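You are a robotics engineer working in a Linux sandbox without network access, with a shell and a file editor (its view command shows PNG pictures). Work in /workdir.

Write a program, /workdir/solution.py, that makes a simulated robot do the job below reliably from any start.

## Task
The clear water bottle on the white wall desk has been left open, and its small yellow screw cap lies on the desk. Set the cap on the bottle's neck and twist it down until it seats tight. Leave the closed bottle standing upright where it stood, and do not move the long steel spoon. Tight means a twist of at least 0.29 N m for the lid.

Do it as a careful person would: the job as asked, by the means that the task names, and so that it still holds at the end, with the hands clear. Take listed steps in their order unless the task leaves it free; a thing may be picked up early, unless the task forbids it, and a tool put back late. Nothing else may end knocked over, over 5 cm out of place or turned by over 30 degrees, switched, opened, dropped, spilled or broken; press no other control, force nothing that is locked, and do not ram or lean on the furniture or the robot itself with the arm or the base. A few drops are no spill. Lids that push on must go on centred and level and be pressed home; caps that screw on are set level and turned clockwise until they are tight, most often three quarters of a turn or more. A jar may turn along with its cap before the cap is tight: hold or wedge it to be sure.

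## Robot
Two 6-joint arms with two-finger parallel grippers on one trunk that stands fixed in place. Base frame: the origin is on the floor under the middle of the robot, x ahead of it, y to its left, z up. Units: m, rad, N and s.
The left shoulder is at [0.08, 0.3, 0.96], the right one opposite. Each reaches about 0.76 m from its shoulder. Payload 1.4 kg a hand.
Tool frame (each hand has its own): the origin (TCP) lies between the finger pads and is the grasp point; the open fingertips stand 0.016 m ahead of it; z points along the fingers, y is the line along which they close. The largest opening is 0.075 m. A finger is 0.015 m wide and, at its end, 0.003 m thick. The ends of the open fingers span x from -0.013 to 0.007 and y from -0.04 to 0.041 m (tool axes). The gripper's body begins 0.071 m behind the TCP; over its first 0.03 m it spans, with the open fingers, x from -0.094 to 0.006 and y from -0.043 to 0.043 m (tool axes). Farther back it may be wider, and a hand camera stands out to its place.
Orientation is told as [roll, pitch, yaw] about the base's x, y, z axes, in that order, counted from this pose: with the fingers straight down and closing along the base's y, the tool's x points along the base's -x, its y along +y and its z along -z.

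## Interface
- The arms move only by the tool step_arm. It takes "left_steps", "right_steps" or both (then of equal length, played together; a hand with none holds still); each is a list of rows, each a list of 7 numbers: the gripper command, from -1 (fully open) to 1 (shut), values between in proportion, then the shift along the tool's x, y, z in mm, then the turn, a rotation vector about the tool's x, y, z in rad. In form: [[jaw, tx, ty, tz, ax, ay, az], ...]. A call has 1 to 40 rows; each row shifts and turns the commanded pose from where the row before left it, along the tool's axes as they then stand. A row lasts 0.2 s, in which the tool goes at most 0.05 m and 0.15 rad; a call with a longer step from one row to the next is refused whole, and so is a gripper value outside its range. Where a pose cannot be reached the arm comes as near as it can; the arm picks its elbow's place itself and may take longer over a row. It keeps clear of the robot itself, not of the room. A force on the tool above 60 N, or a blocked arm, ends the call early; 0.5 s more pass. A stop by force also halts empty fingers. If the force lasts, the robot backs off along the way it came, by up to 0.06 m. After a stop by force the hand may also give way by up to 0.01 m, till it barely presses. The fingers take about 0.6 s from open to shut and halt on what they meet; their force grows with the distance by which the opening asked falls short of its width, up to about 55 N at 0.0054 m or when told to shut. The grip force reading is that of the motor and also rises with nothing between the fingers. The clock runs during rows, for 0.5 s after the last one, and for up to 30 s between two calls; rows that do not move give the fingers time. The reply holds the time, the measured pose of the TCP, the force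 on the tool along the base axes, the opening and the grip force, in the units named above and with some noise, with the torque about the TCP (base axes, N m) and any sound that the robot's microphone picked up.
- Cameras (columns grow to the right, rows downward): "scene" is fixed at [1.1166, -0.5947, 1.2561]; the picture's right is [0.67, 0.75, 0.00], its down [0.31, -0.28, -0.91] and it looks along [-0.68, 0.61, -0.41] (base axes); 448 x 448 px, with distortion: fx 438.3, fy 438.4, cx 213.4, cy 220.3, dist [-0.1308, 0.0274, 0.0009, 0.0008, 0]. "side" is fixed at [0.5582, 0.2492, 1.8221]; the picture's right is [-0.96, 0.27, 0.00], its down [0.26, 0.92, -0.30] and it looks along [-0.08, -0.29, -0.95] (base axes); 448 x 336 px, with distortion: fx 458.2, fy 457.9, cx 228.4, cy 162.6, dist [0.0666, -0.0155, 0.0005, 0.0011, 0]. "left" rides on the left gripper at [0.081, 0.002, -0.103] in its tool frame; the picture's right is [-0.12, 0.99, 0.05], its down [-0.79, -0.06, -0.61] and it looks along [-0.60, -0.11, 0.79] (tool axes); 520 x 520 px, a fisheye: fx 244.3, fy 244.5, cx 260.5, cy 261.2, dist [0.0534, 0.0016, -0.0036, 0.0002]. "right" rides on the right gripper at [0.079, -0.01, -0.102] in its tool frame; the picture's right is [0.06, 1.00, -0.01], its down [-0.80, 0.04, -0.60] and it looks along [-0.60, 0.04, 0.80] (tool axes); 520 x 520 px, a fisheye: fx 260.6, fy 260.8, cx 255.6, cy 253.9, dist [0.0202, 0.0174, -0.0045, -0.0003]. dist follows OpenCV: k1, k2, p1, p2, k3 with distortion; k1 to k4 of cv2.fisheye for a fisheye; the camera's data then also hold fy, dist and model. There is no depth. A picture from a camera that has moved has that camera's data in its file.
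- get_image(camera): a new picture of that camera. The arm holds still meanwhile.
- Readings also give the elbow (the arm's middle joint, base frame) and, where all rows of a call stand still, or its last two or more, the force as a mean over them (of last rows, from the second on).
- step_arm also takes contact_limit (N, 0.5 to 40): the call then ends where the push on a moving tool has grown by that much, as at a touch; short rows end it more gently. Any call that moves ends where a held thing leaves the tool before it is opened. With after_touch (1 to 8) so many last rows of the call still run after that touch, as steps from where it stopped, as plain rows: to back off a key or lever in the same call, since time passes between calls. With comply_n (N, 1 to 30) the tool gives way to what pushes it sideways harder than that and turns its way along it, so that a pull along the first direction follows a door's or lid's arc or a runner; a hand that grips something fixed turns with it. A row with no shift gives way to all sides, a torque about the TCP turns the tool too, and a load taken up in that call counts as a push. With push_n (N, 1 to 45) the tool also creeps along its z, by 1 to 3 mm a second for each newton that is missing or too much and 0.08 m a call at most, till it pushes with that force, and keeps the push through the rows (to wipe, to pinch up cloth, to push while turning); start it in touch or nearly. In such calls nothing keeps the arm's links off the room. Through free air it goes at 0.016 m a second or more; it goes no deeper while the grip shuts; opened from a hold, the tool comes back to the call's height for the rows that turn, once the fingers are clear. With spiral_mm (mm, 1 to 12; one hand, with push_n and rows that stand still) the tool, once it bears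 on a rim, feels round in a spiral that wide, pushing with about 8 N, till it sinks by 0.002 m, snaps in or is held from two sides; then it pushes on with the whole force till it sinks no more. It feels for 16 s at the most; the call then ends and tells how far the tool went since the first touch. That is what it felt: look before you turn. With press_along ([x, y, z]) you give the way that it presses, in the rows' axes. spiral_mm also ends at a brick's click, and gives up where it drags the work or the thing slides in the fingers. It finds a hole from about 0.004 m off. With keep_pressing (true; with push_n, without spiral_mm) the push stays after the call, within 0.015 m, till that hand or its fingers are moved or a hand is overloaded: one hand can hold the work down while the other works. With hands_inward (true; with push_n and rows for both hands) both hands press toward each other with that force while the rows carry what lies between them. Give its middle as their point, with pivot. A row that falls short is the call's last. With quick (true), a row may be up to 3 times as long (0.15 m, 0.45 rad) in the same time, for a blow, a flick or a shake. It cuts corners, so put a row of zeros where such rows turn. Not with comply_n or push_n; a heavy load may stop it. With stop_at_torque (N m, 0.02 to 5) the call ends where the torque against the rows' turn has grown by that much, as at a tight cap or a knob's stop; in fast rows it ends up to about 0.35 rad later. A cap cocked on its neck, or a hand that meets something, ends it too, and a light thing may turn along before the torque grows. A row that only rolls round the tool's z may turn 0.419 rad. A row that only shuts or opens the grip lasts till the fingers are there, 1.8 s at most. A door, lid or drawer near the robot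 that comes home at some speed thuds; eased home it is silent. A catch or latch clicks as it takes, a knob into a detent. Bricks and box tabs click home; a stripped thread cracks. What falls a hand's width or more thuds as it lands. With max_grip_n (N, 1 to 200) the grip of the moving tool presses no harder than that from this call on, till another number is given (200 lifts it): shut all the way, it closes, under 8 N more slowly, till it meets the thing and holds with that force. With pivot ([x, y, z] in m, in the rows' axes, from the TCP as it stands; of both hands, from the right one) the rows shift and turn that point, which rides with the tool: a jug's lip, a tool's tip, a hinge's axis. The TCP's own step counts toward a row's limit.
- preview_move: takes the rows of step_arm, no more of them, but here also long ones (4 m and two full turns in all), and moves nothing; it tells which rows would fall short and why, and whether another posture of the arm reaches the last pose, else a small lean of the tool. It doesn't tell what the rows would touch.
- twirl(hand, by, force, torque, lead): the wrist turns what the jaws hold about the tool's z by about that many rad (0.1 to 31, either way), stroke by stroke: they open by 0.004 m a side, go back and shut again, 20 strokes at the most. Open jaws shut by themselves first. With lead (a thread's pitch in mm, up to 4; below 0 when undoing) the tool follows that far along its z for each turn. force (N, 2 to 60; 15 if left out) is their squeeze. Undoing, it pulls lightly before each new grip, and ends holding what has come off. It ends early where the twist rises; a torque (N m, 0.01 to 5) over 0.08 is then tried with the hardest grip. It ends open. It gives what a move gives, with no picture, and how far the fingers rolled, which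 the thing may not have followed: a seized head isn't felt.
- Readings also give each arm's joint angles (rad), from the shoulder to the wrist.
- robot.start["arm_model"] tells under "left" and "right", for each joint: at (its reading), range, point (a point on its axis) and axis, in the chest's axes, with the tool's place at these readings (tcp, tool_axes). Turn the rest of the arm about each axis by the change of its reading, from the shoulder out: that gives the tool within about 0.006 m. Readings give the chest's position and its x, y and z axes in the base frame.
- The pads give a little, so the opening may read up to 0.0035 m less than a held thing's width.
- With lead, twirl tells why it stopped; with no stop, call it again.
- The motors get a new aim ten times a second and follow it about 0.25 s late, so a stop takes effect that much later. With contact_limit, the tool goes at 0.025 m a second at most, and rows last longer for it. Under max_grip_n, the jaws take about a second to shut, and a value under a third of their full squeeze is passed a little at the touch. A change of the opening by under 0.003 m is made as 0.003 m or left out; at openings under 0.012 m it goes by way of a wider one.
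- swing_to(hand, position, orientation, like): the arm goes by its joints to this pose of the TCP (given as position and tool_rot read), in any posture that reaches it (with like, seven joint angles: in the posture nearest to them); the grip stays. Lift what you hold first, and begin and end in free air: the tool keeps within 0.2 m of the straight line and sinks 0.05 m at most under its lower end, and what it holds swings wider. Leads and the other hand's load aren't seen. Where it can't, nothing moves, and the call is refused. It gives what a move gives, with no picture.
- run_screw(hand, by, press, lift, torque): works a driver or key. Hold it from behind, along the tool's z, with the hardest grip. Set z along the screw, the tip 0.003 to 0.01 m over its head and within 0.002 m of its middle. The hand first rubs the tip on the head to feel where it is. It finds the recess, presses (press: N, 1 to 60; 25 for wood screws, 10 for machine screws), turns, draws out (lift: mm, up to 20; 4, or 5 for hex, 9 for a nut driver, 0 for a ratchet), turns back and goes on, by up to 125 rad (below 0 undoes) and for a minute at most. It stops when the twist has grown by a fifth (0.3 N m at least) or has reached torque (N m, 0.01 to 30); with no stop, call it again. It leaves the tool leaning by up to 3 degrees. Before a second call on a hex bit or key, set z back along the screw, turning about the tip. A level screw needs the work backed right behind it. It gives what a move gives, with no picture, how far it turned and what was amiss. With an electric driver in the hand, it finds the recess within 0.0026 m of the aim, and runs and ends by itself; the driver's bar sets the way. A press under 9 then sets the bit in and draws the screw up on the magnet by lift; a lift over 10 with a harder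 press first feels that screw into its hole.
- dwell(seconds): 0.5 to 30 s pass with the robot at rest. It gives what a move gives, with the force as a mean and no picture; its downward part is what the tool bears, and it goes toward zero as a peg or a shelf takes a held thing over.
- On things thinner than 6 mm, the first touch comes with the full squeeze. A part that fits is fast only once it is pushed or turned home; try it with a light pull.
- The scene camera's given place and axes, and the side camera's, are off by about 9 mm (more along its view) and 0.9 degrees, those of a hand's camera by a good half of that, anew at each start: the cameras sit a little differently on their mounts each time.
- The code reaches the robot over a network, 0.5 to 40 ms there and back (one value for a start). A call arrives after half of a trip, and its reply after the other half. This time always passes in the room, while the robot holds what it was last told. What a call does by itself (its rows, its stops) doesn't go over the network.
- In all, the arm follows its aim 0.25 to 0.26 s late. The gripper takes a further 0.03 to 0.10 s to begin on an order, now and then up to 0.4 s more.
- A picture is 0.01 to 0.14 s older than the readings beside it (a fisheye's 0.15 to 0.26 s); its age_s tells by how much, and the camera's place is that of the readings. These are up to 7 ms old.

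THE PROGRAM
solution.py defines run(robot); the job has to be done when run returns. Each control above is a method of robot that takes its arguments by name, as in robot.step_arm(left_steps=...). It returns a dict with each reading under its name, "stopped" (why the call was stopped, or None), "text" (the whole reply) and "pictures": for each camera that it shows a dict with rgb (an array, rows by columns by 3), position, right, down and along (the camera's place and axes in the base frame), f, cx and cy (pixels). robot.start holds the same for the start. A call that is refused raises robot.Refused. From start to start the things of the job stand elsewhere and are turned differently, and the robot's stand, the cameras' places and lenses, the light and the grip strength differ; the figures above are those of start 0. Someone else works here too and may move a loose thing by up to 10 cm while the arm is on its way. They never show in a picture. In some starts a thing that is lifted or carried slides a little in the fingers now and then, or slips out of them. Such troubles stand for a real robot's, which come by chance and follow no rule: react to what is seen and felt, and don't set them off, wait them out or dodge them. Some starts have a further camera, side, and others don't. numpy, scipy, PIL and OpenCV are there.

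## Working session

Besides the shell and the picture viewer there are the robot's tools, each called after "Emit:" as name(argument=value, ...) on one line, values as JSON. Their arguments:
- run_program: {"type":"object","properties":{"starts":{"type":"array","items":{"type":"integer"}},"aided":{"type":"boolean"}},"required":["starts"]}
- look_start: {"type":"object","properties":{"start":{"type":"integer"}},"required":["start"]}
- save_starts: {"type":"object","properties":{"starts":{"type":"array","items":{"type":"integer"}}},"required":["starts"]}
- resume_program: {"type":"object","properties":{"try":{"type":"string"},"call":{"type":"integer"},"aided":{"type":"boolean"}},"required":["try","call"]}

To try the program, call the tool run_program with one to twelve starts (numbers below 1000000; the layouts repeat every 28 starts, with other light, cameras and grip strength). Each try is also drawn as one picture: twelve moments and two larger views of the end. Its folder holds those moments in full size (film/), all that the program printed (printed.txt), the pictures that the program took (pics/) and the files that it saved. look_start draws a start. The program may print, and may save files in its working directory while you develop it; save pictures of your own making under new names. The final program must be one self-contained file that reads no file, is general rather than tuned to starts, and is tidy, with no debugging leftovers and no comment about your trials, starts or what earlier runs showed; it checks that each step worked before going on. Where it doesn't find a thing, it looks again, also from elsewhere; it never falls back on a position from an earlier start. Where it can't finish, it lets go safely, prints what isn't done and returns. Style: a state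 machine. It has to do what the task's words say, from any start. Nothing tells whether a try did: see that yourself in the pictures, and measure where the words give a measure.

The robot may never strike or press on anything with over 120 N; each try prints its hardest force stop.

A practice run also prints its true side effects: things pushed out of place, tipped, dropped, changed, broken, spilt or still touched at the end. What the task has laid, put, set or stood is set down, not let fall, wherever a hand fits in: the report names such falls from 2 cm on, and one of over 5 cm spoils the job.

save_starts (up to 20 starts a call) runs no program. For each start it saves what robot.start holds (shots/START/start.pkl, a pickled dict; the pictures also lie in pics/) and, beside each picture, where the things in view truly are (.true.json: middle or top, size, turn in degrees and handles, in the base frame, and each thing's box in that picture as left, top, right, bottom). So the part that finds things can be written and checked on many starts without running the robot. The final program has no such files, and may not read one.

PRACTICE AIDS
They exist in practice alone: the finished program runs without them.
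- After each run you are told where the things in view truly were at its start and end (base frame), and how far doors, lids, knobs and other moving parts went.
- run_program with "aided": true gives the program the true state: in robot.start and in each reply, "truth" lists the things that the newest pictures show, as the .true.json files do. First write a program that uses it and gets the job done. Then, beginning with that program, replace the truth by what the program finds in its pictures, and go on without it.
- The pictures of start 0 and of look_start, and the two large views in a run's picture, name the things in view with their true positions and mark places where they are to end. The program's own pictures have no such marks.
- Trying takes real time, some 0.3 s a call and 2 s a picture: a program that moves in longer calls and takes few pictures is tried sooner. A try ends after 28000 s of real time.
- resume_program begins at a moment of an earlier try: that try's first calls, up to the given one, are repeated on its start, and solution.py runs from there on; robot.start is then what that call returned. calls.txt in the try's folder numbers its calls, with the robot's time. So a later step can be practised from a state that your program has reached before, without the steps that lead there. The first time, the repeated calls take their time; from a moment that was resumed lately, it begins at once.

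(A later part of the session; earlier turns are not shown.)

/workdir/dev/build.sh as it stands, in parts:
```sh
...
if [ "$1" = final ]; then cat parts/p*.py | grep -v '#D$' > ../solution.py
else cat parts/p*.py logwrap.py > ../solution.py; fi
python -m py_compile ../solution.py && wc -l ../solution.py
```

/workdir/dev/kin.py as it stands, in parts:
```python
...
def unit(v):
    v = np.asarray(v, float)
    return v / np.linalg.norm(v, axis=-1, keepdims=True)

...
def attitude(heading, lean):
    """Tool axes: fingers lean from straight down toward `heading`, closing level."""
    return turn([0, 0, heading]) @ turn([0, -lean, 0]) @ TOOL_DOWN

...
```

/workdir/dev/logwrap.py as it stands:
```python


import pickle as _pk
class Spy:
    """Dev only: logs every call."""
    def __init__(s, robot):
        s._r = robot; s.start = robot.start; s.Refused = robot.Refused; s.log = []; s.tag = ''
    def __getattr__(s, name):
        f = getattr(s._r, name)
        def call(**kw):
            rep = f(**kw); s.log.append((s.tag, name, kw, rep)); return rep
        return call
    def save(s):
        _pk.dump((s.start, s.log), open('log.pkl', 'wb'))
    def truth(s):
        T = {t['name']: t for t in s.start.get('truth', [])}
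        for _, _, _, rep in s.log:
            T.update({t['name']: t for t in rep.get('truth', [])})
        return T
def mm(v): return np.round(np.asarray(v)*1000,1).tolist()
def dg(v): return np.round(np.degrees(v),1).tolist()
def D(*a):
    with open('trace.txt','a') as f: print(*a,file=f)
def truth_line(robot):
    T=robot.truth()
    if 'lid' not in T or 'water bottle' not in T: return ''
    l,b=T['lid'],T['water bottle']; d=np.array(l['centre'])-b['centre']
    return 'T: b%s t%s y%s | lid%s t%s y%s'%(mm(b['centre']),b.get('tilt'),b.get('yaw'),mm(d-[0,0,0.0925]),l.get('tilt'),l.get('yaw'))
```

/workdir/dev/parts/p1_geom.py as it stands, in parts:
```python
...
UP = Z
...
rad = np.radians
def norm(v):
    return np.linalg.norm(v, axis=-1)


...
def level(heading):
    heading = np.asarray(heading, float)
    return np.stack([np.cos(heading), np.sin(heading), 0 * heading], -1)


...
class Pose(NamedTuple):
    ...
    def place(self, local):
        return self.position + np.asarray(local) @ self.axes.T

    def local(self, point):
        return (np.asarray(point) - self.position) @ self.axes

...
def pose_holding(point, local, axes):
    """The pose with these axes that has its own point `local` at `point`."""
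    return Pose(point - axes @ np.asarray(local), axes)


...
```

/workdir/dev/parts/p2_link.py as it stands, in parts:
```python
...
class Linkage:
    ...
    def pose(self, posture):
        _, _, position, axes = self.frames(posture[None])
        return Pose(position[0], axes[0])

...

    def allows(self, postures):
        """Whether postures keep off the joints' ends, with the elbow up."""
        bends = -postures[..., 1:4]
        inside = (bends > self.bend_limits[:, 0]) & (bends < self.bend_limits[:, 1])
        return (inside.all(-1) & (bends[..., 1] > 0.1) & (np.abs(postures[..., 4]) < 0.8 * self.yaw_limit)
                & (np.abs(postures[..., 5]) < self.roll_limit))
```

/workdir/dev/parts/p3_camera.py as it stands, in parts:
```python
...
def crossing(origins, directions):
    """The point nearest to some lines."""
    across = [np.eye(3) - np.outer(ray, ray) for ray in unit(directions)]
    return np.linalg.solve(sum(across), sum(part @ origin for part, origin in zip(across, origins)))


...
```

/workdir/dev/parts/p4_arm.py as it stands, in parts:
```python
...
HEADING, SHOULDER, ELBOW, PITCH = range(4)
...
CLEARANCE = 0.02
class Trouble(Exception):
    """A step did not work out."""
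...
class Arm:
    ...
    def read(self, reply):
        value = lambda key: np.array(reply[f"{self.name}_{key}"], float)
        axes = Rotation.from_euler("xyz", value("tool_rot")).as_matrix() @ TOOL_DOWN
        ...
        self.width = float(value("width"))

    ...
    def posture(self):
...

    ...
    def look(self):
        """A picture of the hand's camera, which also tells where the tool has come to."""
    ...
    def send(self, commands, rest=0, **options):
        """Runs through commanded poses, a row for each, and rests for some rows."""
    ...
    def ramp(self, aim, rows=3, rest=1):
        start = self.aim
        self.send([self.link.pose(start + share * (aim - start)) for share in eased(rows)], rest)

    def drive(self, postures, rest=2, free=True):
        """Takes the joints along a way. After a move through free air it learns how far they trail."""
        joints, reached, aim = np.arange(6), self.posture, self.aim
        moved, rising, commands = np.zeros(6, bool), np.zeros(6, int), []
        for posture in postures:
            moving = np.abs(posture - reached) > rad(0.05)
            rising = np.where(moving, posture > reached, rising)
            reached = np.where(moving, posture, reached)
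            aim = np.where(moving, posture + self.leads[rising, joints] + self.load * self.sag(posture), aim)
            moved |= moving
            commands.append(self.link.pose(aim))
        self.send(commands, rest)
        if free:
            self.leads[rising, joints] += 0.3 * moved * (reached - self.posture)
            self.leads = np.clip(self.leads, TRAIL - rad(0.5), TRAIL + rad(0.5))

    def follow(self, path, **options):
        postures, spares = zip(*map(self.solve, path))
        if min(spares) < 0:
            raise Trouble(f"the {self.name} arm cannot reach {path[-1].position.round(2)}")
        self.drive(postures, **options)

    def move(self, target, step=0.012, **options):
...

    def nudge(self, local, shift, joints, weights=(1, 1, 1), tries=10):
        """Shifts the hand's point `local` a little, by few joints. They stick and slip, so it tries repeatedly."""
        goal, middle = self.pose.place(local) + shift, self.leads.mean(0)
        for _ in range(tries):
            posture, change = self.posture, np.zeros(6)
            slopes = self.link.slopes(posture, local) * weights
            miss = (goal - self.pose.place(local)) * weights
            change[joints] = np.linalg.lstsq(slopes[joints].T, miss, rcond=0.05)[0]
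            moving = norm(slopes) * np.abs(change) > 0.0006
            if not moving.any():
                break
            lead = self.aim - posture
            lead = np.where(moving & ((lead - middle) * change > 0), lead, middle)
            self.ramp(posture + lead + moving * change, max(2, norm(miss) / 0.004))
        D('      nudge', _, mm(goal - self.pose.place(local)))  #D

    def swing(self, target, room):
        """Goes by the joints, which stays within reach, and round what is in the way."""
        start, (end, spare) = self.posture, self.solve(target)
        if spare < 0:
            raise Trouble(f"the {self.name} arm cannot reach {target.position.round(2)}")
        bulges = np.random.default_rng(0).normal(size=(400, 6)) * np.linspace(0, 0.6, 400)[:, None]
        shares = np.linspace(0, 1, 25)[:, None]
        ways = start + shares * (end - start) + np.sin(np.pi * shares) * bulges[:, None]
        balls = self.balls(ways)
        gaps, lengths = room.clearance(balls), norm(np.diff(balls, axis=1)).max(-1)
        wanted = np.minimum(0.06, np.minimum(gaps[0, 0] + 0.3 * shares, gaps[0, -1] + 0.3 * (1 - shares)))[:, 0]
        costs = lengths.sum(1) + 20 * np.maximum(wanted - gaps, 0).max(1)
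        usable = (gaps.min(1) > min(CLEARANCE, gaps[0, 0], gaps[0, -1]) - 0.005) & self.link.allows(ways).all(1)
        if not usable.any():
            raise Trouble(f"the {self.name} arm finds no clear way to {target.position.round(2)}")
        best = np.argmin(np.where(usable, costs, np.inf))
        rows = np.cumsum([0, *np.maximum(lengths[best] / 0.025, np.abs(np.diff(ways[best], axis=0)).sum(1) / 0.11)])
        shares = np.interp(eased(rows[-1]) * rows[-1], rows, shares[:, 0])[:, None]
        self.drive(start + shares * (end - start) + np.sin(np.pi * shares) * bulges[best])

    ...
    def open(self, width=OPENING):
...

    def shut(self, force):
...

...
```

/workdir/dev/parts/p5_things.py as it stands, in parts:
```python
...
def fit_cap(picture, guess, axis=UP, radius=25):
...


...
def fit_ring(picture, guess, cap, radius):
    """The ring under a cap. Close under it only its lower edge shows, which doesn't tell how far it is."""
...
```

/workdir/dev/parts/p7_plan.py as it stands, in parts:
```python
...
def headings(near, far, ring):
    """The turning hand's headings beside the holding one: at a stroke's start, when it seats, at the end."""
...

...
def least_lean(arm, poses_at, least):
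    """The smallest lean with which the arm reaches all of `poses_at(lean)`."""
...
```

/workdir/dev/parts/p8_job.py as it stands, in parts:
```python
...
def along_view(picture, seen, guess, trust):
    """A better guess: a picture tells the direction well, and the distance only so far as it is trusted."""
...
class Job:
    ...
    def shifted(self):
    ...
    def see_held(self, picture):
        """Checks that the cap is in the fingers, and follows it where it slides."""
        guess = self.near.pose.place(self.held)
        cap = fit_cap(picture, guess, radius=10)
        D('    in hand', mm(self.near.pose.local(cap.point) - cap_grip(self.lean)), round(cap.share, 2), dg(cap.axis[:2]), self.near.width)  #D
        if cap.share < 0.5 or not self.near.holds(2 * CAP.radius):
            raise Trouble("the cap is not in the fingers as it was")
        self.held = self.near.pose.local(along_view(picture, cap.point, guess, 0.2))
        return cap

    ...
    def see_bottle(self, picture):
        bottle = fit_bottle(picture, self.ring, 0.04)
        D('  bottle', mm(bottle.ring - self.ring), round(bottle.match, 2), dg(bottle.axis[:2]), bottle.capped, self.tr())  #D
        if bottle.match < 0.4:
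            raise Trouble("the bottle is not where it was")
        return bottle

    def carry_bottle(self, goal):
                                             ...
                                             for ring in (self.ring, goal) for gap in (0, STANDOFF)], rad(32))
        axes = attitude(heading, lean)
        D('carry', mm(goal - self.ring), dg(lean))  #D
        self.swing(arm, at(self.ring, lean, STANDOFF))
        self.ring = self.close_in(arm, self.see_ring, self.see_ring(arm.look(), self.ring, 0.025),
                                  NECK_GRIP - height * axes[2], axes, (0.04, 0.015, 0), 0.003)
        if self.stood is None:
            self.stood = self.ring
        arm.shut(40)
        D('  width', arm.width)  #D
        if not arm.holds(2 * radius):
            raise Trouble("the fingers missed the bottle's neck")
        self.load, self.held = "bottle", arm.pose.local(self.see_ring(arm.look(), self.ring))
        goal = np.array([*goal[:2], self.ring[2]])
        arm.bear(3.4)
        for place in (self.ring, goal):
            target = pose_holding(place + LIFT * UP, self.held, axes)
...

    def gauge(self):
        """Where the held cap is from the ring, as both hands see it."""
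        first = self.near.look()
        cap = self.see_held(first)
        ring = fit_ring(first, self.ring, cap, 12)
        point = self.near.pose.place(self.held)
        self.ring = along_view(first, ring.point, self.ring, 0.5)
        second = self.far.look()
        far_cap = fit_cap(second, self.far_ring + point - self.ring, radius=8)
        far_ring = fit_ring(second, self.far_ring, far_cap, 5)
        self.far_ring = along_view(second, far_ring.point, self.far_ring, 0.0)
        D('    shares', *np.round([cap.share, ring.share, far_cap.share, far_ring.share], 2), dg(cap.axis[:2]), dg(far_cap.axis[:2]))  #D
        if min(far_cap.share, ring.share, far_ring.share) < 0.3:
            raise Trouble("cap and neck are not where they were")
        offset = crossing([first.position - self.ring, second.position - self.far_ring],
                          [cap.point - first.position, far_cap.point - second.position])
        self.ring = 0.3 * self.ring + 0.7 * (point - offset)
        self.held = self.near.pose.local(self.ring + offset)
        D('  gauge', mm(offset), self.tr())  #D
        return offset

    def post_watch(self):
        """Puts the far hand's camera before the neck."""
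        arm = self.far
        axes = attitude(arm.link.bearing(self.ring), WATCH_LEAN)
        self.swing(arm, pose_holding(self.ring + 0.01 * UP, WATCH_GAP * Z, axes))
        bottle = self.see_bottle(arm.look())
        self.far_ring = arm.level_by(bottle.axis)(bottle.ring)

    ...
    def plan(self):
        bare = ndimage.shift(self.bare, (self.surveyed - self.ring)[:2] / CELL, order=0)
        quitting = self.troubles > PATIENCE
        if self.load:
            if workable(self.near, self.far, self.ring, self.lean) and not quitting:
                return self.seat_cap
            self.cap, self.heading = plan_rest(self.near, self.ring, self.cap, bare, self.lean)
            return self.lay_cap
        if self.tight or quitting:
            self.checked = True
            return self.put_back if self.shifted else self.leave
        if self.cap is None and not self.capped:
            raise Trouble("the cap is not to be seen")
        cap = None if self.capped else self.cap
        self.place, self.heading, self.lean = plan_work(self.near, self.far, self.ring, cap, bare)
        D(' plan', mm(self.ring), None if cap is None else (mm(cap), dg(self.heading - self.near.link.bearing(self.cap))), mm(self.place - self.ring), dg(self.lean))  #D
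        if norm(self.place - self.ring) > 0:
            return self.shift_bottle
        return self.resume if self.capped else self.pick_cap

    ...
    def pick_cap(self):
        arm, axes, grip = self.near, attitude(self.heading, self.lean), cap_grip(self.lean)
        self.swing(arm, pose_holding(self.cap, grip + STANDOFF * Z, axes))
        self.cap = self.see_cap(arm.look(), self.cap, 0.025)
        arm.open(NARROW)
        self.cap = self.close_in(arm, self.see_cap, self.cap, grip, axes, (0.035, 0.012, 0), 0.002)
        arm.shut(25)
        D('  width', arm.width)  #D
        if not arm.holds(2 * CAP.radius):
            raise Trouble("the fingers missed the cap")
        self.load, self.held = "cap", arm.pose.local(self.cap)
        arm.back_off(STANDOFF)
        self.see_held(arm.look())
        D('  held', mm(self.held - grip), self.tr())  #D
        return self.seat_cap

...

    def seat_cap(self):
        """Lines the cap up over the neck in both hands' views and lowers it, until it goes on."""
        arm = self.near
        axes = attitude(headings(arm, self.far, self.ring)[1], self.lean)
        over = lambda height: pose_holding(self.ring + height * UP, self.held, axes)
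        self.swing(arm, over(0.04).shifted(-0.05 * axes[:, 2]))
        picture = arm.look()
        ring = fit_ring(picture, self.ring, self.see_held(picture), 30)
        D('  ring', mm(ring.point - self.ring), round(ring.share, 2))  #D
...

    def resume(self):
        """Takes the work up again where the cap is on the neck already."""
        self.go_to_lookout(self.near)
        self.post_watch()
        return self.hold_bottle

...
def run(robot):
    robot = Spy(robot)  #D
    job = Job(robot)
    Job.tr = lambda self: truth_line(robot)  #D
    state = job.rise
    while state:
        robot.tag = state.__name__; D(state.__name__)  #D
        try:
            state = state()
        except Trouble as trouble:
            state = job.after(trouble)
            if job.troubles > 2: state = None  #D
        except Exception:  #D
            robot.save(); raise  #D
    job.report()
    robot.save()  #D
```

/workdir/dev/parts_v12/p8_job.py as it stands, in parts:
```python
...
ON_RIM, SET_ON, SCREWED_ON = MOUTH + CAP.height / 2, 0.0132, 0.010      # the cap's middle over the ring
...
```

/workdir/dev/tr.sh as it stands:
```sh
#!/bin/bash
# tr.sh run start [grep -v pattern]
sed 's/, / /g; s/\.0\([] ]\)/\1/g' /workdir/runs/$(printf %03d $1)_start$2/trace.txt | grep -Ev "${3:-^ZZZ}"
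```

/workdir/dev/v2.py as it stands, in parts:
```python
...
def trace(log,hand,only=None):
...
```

```bash
cd /workdir && grep shares runs/015_start61/trace.txt | head -8; for s in 56 57 58 60 62 64 66 68 69; do echo -n "$s: "; grep gauge runs/015_start$s/trace.txt | sed 's/, / /g; s/.*gauge //; s/ T: b[^|]*| lid/=/; s/\.0//g; s/ y.*//' | tr '\n' ';' | cut -c1-900; echo; done; for s in 57 66 68; do grep -B4 TROUBLE runs/015_start$s/trace.txt | cut -c1-200 | sed 's/, / /g; s/\.0//g; s/the left arm was stopped.*measured one//'; done
```

```text
    shares 0.95 0.99 0.81 0.9 [-1.1, 2.9] [0.9, -1.7]
    shares 0.96 0.93 0.46 0.93 [-0.8, 1.3] [0.4, 0.3]
    shares 0.95 0.96 0.46 0.9 [-1.7, 2.4] [1.9, 1.2]
    shares 0.96 0.95 0.84 0.95 [0.2, 1.4] [1.6, -0.4]
    shares 1.0 0.95 0.51 0.96 [-1.7, 1.5] [1.0, -0.2]
    shares 0.97 1.0 0.44 0.9 [0.4, 1.5] [1.1, -0.7]
    shares 0.97 0.96 0.77 0.85 [-0.4, 1.8] [1.2, -1.0]
    shares 0.95 0.97 0.79 0.93 [0.0, 1.3] [1.7, -0.0]
56: [3.6 0.6 30.9]=[4 1 31.5] t3;[0.1 1.5 21.6]=[0 2 22.5] t2;[-0.6 0.1 23.5]=[0 0 24.5] t2;[-1.3 0.5 10.3]=[4 1 13.5] t2;

57: [0.3 -0.1 27.3]=[0 1 27.5] t2;[-0.1 -0 20.9]=[-1 1 21.5] t2;[-0.1 -0.3 14.5]=[0 0 14.5] t2;

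58: [1.5 2.9 35]=[1 4 36.5] t2;[-0.9 1.2 20.9]=[-1 2 23.5] t1;[-1.1 1.3 26.5]=[-1 2 27.5] t2;[-0.4 1.3 25.9]=[-1 2 27.5] t2;[0.4 1.1 26.2]=[0 2 27.5] t2;[0.4 0.8 26.2]=[0 2 27.5] t2;[1.4 0.7 18.9]=[1 1 20.5] t1;[3 1.1 25.9]=[3 2 27.5] t2;[0.3 0.7 25.8]=[0 2 27.5] t2;[1.3 0.9 19]=[1 2 20.5] t1;[1.7 0.8 22.9]=[2 2 24.5] t1;[-0.5 0.9 23.6]=[-1 2 24.5] t1;[-0.1 0.7 25.7]=[0 1 26.5] t1;[0.5 -0.5 12.6]=[1 0 14.5] t1;

60: [-1.5 1.2 35.7]=[-2 1 36.5] t0;[-0.7 -0.9 23.8]=[-1 -1 24.5] t0;[-0.7 -0.9 24]=[-1 -1 24.5] t0;[-0.7 -1 23.8]=[-1 -1 24.5] t0;[-0.8 -0.9 23.7]=[-1 -1 24.5] t0;[-0.6 -1.1 23.8]=[-1 -1 24.5] t0;[-0.6 -1.1 23.8]=[-1 -1 24.5] t0;[-0.6 -1 23.8]=[-1 -1 24.5] t0;[-0.7 -1 23.8]=[-1 -1 24.5] t0;[-0.7 -1 23.8]=[-1 -1 24.5] t0;[-0.7 -1 23.8]=[-1 -1 24.5] t0;[-0.6 -1 24.2]=[-1 -1 24.5] t0;[-0.5 -0.9 24.7]=[-1 -1 24.5] t0;[-0.4 -0.9 24.7]=[-1 -1 24.5] t0;[-0.4 -0.9 24.7]=[-1 -1 24.5] t0;[1.3 -0.9 10.1]=[2 0 14.5] t1;

62: [-1 4.1 32]=[-1 4 32.5] t1;[-0.9 0.6 23.5]=[-1 1 24.5] t1;[0.3 0.5 24.2]=[0 1 25.5] t1;[0.6 -0.4 12.8]=[2 0 13.5] t1;

64: [0.6 1.6 35.4]=[1 2 35.5] t1;[-1.2 0.3 22.6]=[-1 1 23.5] t1;[0.3 0.6 26.8]=[0 1 27.5] t0;[1.4 0.4 19.7]=[2 1 20.5] t1;[1.8 0.5 23.3]=[2 1 23.5] t1;[0.2 1.7 22.7]=[0 2 23.5] t1;[-0.1 -0.3 23]=[0 0 23.5] t1;[-0.2 -0.1 13.3]=[1 0 13.5] t1;

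66: [2.5 -2.4 36.1]=[3 -2 36.5] t1;[-0.2 -1.7 20.1]=[0 -1 21.5] t2;[0.1 -1.8 26.1]=[0 -2 27.5] t1;[0.3 -1.4 26.1]=[1 -1 27.5] t1;[0.8 0.1 26.8]=[1 0 27.5] t1;[4.3 -0.9 19.8]=[4 0 20.5] t1;[3.8 -1 26.2]=[4 0 27.5] t1;[0.5 -0.3 23.8]=[1 0 24.5] t1;[0.4 -0.4 12.9]=[1 0 14.5] t0;

68: [6.1 -2.4 30.9]=[5 -2 31.5] t8;[0.9 -1.5 24.5]=[0 -2 25.5] t8;[0.3 -0.7 24.3]=[0 -1 25.5] t8;[1 -1.4 21.5]=[4 -2 22.5] t8;[5.6 -2.3 22.5]=[5 -2 23.5] t8;[-1.3 -1.4 23.3]=[-2 -2 24.5] t7;[-0.2 -0.2 23.7]=[-1 0 24.5] t7;[0.1 0.1 13.7]=[0 0 15.5] t6;

69: [2.5 3.3 33.3]=[2 3 33.5] t1;[-1 0.1 17.7]=[-1 0 18.5] t1;[0.2 -0.1 12.9]=[0 1 13.5] t1;

  short 5.3 3.8 [-0.3 -0.7 10.6] [0.2 0.4 -0.3] T: b[711 108 847] t2 y70 | lid[-71 -87 -200.5] t0 y-52
  short 1.9 4.1 [0.1 -0.6 14] [0.1 0.3 -0.3] T: b[712 108 850] t2 y70 | lid[-72 -87 -203.5] t0 y-52
  ring [3.5 -0 0.4] 0.73
  lifted T: b[712 108 850] t2 y70 | lid[-72 -87 -203.5] t0 y-52
TROUBLE  T: b[692 115 839] t0 y69 | lid[-52 -94 -192.5] 
--
  miss [1.2 0.5 -1.4]
  width 0259
  ring [3 -1.6 0.5] 0.9
  short 8 3.4 [-2 2.7 7.8] [0.6 1.3 0.3] T: b[686 121 844] t1 y70 | lid[-46 -100 -197.5] t0 y-52
TROUBLE  T: b[689 124 839] t0 y67 | lid[-49 -103 -192.5]
seat_cap
    in hand [3.9 0.1 0.9] 0.97 [-1.3 -0.3] 0308
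  ring [1.6 0.8 3.3] 1
  bottle [-9.7 -2.6 -2.7] 0.3 [0.1 -3.8] False T: b[555 209 843] t0 y121 | lid[-24 19 75.5] t2 y-81
TROUBLE the bottle is not where it was T: b[555 209 843] t0 y121 | lid[-24 19 75.5] t2 y-81
  ring [0.2 -0 0.1] 0.99
  miss [1.5 0.8 0.2]
  width 026
  ring [-0.4 -1.6 0.3] 0.77
TROUBLE  T: b[482 159 839] t0 y64 | lid[161 -68 -192.5] 
--
  ring [0.2 -0 -0.1] 0.97
  miss [-1 -0.6 -0.4]
  width 0258
  ring [0.8 0.1 -0.3] 0.74
TROUBLE  T: b[485 199 839] t0 y62 | lid[158 -108 -192.5]
```

```bash
cd /workdir && cat > dev/t33.py <<'EOF'
import re,sys,glob,numpy as np
E=[]
for f in sorted(sum((glob.glob('/workdir/runs/%03d_*/trace.txt'%int(r)) for r in sys.argv[1].split(',')),[])):
    t=open(f).read(); pre=t.split('  held')[0]
    P=[np.array(eval(b))+eval(l) for b,l in re.findall(r'T: b(\[[^]]*\]).*?lid(\[[^]]*\])',pre)]
    G=np.array([np.array(eval(l))-eval(g) for g,l in re.findall(r'gauge (\[[^]]*\]) T: b\S* \S* \S* t0 .*?lid(\[[^]]*\])',t) if eval(l)[2]>21])
    G=G[np.abs(G).max(1)<3]; E.append(G.mean(0))
    tw=re.findall(r'  twist (.*) \| (\S+)',t)
    print(f.split('/')[3],'lid moved',np.ptp(P,axis=0) if P else None,'truth-gauge',G.mean(0).round(1),len(G), tw and (tw[-1][1],' '.join(tw[-1][0].split()[-7:])))
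print(np.mean(E,0),np.std(E,0))
EOF
python dev/t33.py 14,15; dev/tr.sh 15 68 | grep 'in hand\|twist \|held' | cut -c1-230 | sed 's/twist.*| \([0-9]\)/twist \1/'
```

```text
014_start23 lid moved [0. 0. 0.] truth-gauge [-0.8  0.6  0.7] 2 ('lid[2.0,', '0.0303 T: b[570.0, 210.0, 847.0] t1 y29.0')
014_start24 lid moved [0. 0. 0.] truth-gauge [0.7 0.8 0.1] 2 ('lid[0.0,', '0.0307 T: b[489.0, -132.0, 848.0] t0 y-40.0')
014_start3 lid moved [0. 0. 0.] truth-gauge [-0.5  0.2 -0.1] 4 ('lid[0.0,', '0.0307 T: b[551.0, 212.0, 840.0] t0 y-154.0')
014_start7 lid moved [0. 0. 0.] truth-gauge [-0.6  0.1  1.5] 2 ('lid[1.0,', '0.0307 T: b[550.0, 184.0, 845.0] t0 y-80.0')
015_start56 lid moved [0. 0. 0.] truth-gauge [0.3 0.3 0.8] 3 ('lid[3.0,', '0.0307 T: b[511.0, 192.0, 844.0] t2 y106.0')
015_start57 lid moved [0. 0. 0.] truth-gauge [-0.6  1.   0.4] 2 ('lid[3.0,', '0.0306 T: b[577.0, 172.0, 839.0] t1 y64.0')
015_start58 lid moved [0. 0. 0.] truth-gauge [-0.2  0.9  1.4] 11 ('lid[4.0,', '0.0304 T: b[530.0, 260.0, 842.0] t3 y-41.0')
015_start60 lid moved [0. 0. 0.] truth-gauge [-0.4 -0.   0.5] 15 ('lid[-1.0,', '0.0307 T: b[455.0, 278.0, 842.0] t1 y-76.0')
015_start61 lid moved [0. 0. 0.] truth-gauge [-0.3  0.   0.8] 23 ('lid[1.0,', '0.0305 T: b[477.0, 260.0, 852.0] t1 y62.0')
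015_start62 lid moved [0. 0. 0.] truth-gauge [-0.1  0.3  0.9] 3 ('lid[1.0,', '0.0306 T: b[456.0, 185.0, 842.0] t0 y-4.0')
015_start64 lid moved [0. 0. 0.] truth-gauge [0.1 0.4 0.5] 6 ('lid[1.0,', '0.0307 T: b[491.0, 273.0, 847.0] t1 y-157.0')
015_start65 lid moved [0. 0. 0.] truth-gauge [-0.5  0.9  0.6] 15 []
015_start66 lid moved [0. 0. 0.] truth-gauge [0.3 0.4 1. ] 7 ('lid[2.0,', '0.0304 T: b[556.0, 208.0, 844.0] t1 y119.0')
015_start67 lid moved [0. 0. 0.] truth-gauge [-0.5  0.2  0.4] 7 ('lid[0.0,', '0.0306 T: b[439.0, 267.0, 839.0] t1 y9.0')
015_start68 lid moved [0. 0. 0.] truth-gauge [-0.7 -0.1  1. ] 6 ('lid[1.0,', '0.0302 T: b[488.0, 195.0, 839.0] t0 y61.0')
015_start69 lid moved [0. 0. 0.] truth-gauge [-0.5 -0.3  0.2] 1 ('lid[-1.0,', '0.0304 T: b[594.0, 158.0, 840.0] t0 y-74.0')
[-0.26822152  0.35034326  0.67080739] [0.40300227 0.38529699 0.43470427]
TROUBLE the left arm was stopped: stopped in row 5 (left hand): the held thing left the tool; the commanded pose is now the measured one T: b[482 159 839] t0 y64 | lid[161 -68 -192.5] t0 y-45.0
TROUBLE the left arm was stopped: stopped in row 6 (left hand): the held thing left the tool; the commanded pose is now the measured one T: b[485 199 839] t0 y62 | lid[158 -108 -192.5] t0 y-45.0
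    in hand [1.6 -0.1 1.3] 0.97 [-2 0] 0.0307
  held [1.4 -0.1 1.5] T: b[485 199 839] t0 y62 | lid[100 -123 -130.5] t2 y-44.0
    in hand [4.2 -0 1.5] 0.55 [0.5 2.8] 0.0307
    in hand [4.2 -0 3.6] 0.9 [-5.9 5.4] 0.0307
    in hand [4.3 -0 3.5] 0.86 [-5.6 4.8] 0.0307
    in hand [4.4 -0 3.4] 0.84 [-6.1 4.8] 0.0307
    in hand [4.1 -0.1 3.2] 0.81 [-6.5 2.4] 0.0307
    in hand [4.3 -0 3.5] 0.86 [-5.6 5.2] 0.0307
    in hand [4.4 -0 3.4] 0.95 [-4.9 5.1] 0.0307
    in hand [4.4 -0.1 3.4] 0.93 [-5.6 4.8] 0.0307
    in hand [4.1 -0.1 3.7] 0.93 [-4 4.4] 0.0307
  twist 24.5 [-0.2 0.9 0.5] 0.0307 T: b[484 199 839] t0 y63 | lid[1 0 15.5] t6 y-124.0
  twist 79 [0.4 1.7 1] 0.0307 T: b[485 198 839] t0 y62 | lid[0 -1 13.5] t1 y-180.0
  twist 133.4 [0.3 3.5 0.8] 0.0305 T: b[486 197 839] t0 y62 | lid[0 0 12.5] t0 y125.0
  twist 187.7 [-0.4 3 1.3] 0.0304 T: b[487 197 839] t0 y62 | lid[0 -1 12.5] t0 y69.0
  twist 240 [-1 2.5 0.7] 0.0304 T: b[487 197 839] t0 y62 | lid[0 0 11.5] t0 y16.0
  twist 291.3 [1.6 0.5 0.8] 0.0302 T: b[488 195 839] t0 y61 | lid[1 0 11.5] t0 y-36.0
```

```bash
cd /workdir/dev && cat util.py | head -40 && python - <<'EOF'
def sub(path, old, new):
    s=open(path).read(); assert s.count(old)==1,(path,old,s.count(old)); open(path,'w').write(s.replace(old,new))
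sub('logwrap.py','''        _pk.dump((s.start, s.log), open('log.pkl', 'wb'))''','''        for i in range(0, len(s.log) + 1, 40):
            _pk.dump((s.start if i == 0 else None, s.log[i:i + 40]), open('part%04d.pkl' % i, 'wb'))''')
sub('parts/p2_link.py','''    def allows(self, postures):''','''    def limited(self, posture):
        bends = np.clip(-posture[1:4], *self.bend_limits.T)
        return np.array([posture[0], *-bends, *posture[4:]])

    def allows(self, postures):''')
p='parts/p4_arm.py'
sub(p,'''        start = self.aim
        self.send([self.link.pose(start + share * (aim - start))''','''        start, aim = self.aim, self.link.limited(aim)
        self.send([self.link.pose(start + share * (aim - start))''')
sub(p,'commands.append(self.link.pose(aim))','commands.append(self.link.pose(self.link.limited(aim)))')
sub(p,'if min(spares) < 0:','if min(spares) < -0.03:')
sub(p,'''            lead = np.where(moving & ((lead - middle) * change > 0), lead, middle)
''','''            lead = np.where(moving & ((lead - middle) * change < 0), middle, lead)
''')
sub(p,'moving = norm(slopes) * np.abs(change) > 0.0006','moving = norm(slopes) * np.abs(change) > 0.0005')
sub(p,'''        usable = (gaps.min(1) > min(CLEARANCE, gaps[0, 0], gaps[0, -1]) - 0.005) & self.link.allows(ways).all(1)
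''','''        usable = gaps.min(1) > min(CLEARANCE, gaps[0, 0], gaps[0, -1]) - 0.005
        usable &= self.link.allows(ways[:, 4:-2]).all(1)
''')
p='parts/p8_job.py'
s=open(p).read()
a=s.index('    def gauge('); b=s.index('    def post_watch(')
s=s[:a]+'''    def gauge(self):
        """Where the held cap is from the ring, and its axis. The far hand's view tells the depth of the near one's."""
        first = self.near.look()
        cap = self.see_held(first)
        ring = fit_ring(first, self.ring, cap, 12)
        if ring.share < 0.4:
            raise Trouble("the bottle is not where it was")
        self.ring = along_view(first, ring.point, self.ring, 0.5)
        offset, axis = self.near.pose.place(self.held) - self.ring, cap.axis
        second = self.far.look()
        far_cap = max((fit_cap(second, self.far_ring + offset, axis, radius) for radius in (1, 4, 8, 16)),
                      key=lambda fit: fit.share)
        far_ring = fit_ring(second, self.far_ring, far_cap, 5)
        D('    shares', *np.round([cap.share, ring.share, far_cap.share, far_ring.share], 2), dg(cap.axis[:2]), dg(far_cap.axis[:2]), mm(offset))  #D
        if min(far_cap.share, far_ring.share) > 0.6:
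            self.far_ring = along_view(second, far_ring.point, self.far_ring, 0.0)
            seen = crossing([first.position - self.ring, second.position - self.far_ring],
                            [cap.point - first.position, far_cap.point - second.position])
            self.ring = self.ring - 0.7 * (seen - offset)
            self.held = self.near.pose.local(self.ring + seen)
            offset, axis = seen, unit(axis + far_cap.axis)
        D('  gauge', mm(offset), self.tr())  #D
        return offset, axis

'''+s[b:]
a=s.index('    def seat_cap('); b=s.index('    def resume(')
s=s[:a]+'''    def bring_cap(self):
        """Holds the cap level over the neck, in view of both hands."""
        arm, heading = self.near, headings(self.near, self.far, self.ring)[1]
        over = lambda lean, height: pose_holding(self.ring + height * UP, self.held, attitude(heading, lean))
        self.swing(arm, over(self.lean, 0.04).shifted(-0.05 * attitude(heading, self.lean)[:, 2]))
        picture = arm.look()
        ring = fit_ring(picture, self.ring, self.see_held(picture), 30)
        D('  ring', mm(ring.point - self.ring), round(ring.share, 2))  #D
        if ring.share < 0.5:
            raise Trouble("the bottle is not where it was")
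        self.ring = along_view(picture, ring.point, self.ring, 0.5)
        self.post_watch()
        arm.move(over(self.lean, ON_RIM + 0.018))
        tilt = self.gauge()[1] @ level(heading)
        if abs(tilt) > rad(2.5):
            lean = least_lean(arm, lambda lean: [over(lean, ON_RIM + 0.01)], self.lean + tilt)
            D('  level', dg(tilt), dg(lean - self.lean))  #D
            arm.move(over(lean, ON_RIM + 0.016))
        return self.seat_cap

    def seat_cap(self):
        """Lines the cap up just over the rim and lowers it, until it goes on."""
        arm, hover = self.near, (ON_RIM + 0.005) * UP
        offset = self.gauge()[0]
        if self.stood is None:
            self.stood = self.ring
        for _ in range(24):
            if norm(offset[:2]) < 0.0009 and offset[2] < hover[2] + 0.004 or offset[2] < ON_RIM - 0.002:
                arm.nudge(self.held, (SET_ON - 0.009 - offset[2]) * UP, [SHOULDER], (0, 0, 1), tries=1)
            elif offset[2] < ON_RIM + 0.002:
                arm.nudge(self.held, hover - offset, [SHOULDER], (0, 0, 0.3))
            else:
                arm.nudge(self.held, hover - offset, [HEADING, SHOULDER, PITCH], (1, 1, 0.3))
            offset = self.gauge()[0]
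            if offset[2] < (SET_ON + ON_RIM) / 2 and norm(offset[:2]) < 0.005:
                self.load, self.capped, self.turned = None, True, 0.0
                return self.hold_bottle
        raise Trouble("the cap does not go onto the neck")

'''+s[b:]
s=s.replace('''                return self.seat_cap
            self.cap, self.heading''','''                return self.bring_cap
            self.cap, self.heading''').replace('''self.tr())  #D
        return self.seat_cap

    def lay_cap''','''self.tr())  #D
        return self.bring_cap

    def lay_cap''').replace('arm.shut(25)','arm.shut(40)').replace('cap = fit_cap(picture, guess, radius=10)\n','cap = max((fit_cap(picture, guess, radius=radius) for radius in (6, 16)), key=lambda fit: fit.share)\n').replace('if job.troubles > 2: state','if job.troubles > 4: state')
open(p,'w').write(s)
EOF
grep -n "seat_cap\|bring_cap" parts/p8_job.py
```

```text
import pickle,json,glob,os,numpy as np,cv2,sys
sys.path.insert(0,'/workdir')
from mont import mont
def load(s):
    d=pickle.load(open(f'/workdir/shots/{s}/start.pkl','rb'))
    T={}
    for f in glob.glob(f'/workdir/shots/{s}/pics/*.true.json'):
        for t in json.load(open(f))['things']: T[t['name']]=t
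    return d,T
def project(p,X):
    X=np.asarray(X,float); R=np.array([p['right'],p['down'],p['along']])
    c=(X-np.array(p['position']))@R.T; k=p['dist']
    if p['model']=='fisheye':
        r=np.hypot(c[...,0],c[...,1])+1e-12; t=np.arctan2(r,c[...,2]); t2=t*t
        td=t*(1+t2*(k[0]+t2*(k[1]+t2*(k[2]+t2*k[3]))))
        x,y=c[...,0]*td/r,c[...,1]*td/r
    else:
        z=np.maximum(c[...,2],1e-3); a,b=c[...,0]/z,c[...,1]/z; r2=a*a+b*b
        g=1+r2*(k[0]+r2*(k[1]+r2*k[4]))
        x=a*g+2*k[2]*a*b+k[3]*(r2+2*a*a); y=b*g+k[2]*(r2+2*b*b)+2*k[3]*a*b
        x=np.where(r2>2,1e3,x)
    return np.stack([p['f']*x+p['cx'],p['fy']*y+p['cy']],-1)
def logs(run):
    out={}
    for f in glob.glob(f'/workdir/runs/{run:03d}_start*/log.pkl'):
        out[int(f.split('_start')[1].split('/')[0])]=pickle.load(open(f,'rb'))
    return dict(sorted(out.items()))
def pics(log):
    start,L=log; last=start
    for tag,name,kw,rep in L:
        if name=='get_image': yield tag,kw['camera'],rep['pictures'][kw['camera']],last,rep
        elif 'left_position' in rep: last=rep
260:                return self.bring_cap
293:        return self.bring_cap
309:    def bring_cap(self):
327:        return self.seat_cap
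329:    def seat_cap(self):
```

```bash
cd /workdir; ls; ls dev dev/parts; cat dev/util.py dev/logwrap.py dev/build.sh; wc -l dev/parts/*
```

```text
__pycache__
dev
m1.png
m2.png
mont.py
pics
runs
shots
solution.py
start0
summ.py
dev:
build.sh
e1.py
e2.py
e3.py
e4.py
e5.py
e6.py
e7.py
exp_base.py
kin.py
lib.py
logwrap.py
parts
parts_old
parts_v12
t1.py
t10.py
t11.py
t12.py
t13.py
t14.py
t15.py
t16.py
t17.py
t18.py
t19.py
t2.py
t20.py
t21.py
t22.py
t23.py
t24.py
t25.py
t26.py
t27.py
t28.py
t29.py
t3.py
t30.py
t31.py
t32.py
t33.py
t4.py
t5.py
t6.py
t7.py
t8.py
t9.py
topview.py
tr.sh
util.py
v1.py
v2.py
v3.py
v4.py
v5.py

dev/parts:
p0_head.py
p1_geom.py
p2_link.py
p3_camera.py
p4_arm.py
p5_things.py
p6_find.py
p7_plan.py
p8_job.py
import pickle,json,glob,os,numpy as np,cv2,sys
sys.path.insert(0,'/workdir')
from mont import mont
def load(s):
    d=pickle.load(open(f'/workdir/shots/{s}/start.pkl','rb'))
    T={}
    for f in glob.glob(f'/workdir/shots/{s}/pics/*.true.json'):
        for t in json.load(open(f))['things']: T[t['name']]=t
    return d,T
def project(p,X):
    X=np.asarray(X,float); R=np.array([p['right'],p['down'],p['along']])
    c=(X-np.array(p['position']))@R.T; k=p['dist']
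    if p['model']=='fisheye':
        r=np.hypot(c[...,0],c[...,1])+1e-12; t=np.arctan2(r,c[...,2]); t2=t*t
        td=t*(1+t2*(k[0]+t2*(k[1]+t2*(k[2]+t2*k[3]))))
        x,y=c[...,0]*td/r,c[...,1]*td/r
    else:
        z=np.maximum(c[...,2],1e-3); a,b=c[...,0]/z,c[...,1]/z; r2=a*a+b*b
        g=1+r2*(k[0]+r2*(k[1]+r2*k[4]))
        x=a*g+2*k[2]*a*b+k[3]*(r2+2*a*a); y=b*g+k[2]*(r2+2*b*b)+2*k[3]*a*b
        x=np.where(r2>2,1e3,x)
    return np.stack([p['f']*x+p['cx'],p['fy']*y+p['cy']],-1)
def logs(run):
    out={}
    for f in glob.glob(f'/workdir/runs/{run:03d}_start*/log.pkl'):
        out[int(f.split('_start')[1].split('/')[0])]=pickle.load(open(f,'rb'))
    return dict(sorted(out.items()))
def pics(log):
    start,L=log; last=start
    for tag,name,kw,rep in L:
        if name=='get_image': yield tag,kw['camera'],rep['pictures'][kw['camera']],last,rep
        elif 'left_position' in rep: last=rep


import pickle as _pk
class Spy:
    """Dev only: logs every call."""
    def __init__(s, robot):
        s._r = robot; s.start = robot.start; s.Refused = robot.Refused; s.log = []; s.tag = ''
    def __getattr__(s, name):
        f = getattr(s._r, name)
        def call(**kw):
            rep = f(**kw); s.log.append((s.tag, name, kw, rep)); return rep
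        return call
    def save(s):
        for i in range(0, len(s.log) + 1, 40):
            _pk.dump((s.start if i == 0 else None, s.log[i:i + 40]), open('part%04d.pkl' % i, 'wb'))
    def truth(s):
        T = {t['name']: t for t in s.start.get('truth', [])}
        for _, _, _, rep in s.log:
            T.update({t['name']: t for t in rep.get('truth', [])})
        return T
def mm(v): return np.round(np.asarray(v)*1000,1).tolist()
def dg(v): return np.round(np.degrees(v),1).tolist()
def D(*a):
    with open('trace.txt','a') as f: print(*a,file=f)
def truth_line(robot):
    T=robot.truth()
    if 'lid' not in T or 'water bottle' not in T: return ''
    l,b=T['lid'],T['water bottle']; d=np.array(l['centre'])-b['centre']
    return 'T: b%s t%s y%s | lid%s t%s y%s'%(mm(b['centre']),b.get('tilt'),b.get('yaw'),mm(d-[0,0,0.0925]),l.get('tilt'),l.get('yaw'))
#!/bin/bash
cd /workdir/dev
if [ "$1" = final ]; then cat parts/p*.py | grep -v '#D$' > ../solution.py
else cat parts/p*.py logwrap.py > ../solution.py; fi
python -m py_compile ../solution.py && wc -l ../solution.py
    6 dev/parts/p0_head.py
   84 dev/parts/p1_geom.py
   83 dev/parts/p2_link.py
  195 dev/parts/p3_camera.py
  231 dev/parts/p4_arm.py
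  119 dev/parts/p5_things.py
   77 dev/parts/p6_find.py
  100 dev/parts/p7_plan.py
  490 dev/parts/p8_job.py
 1385 total
```

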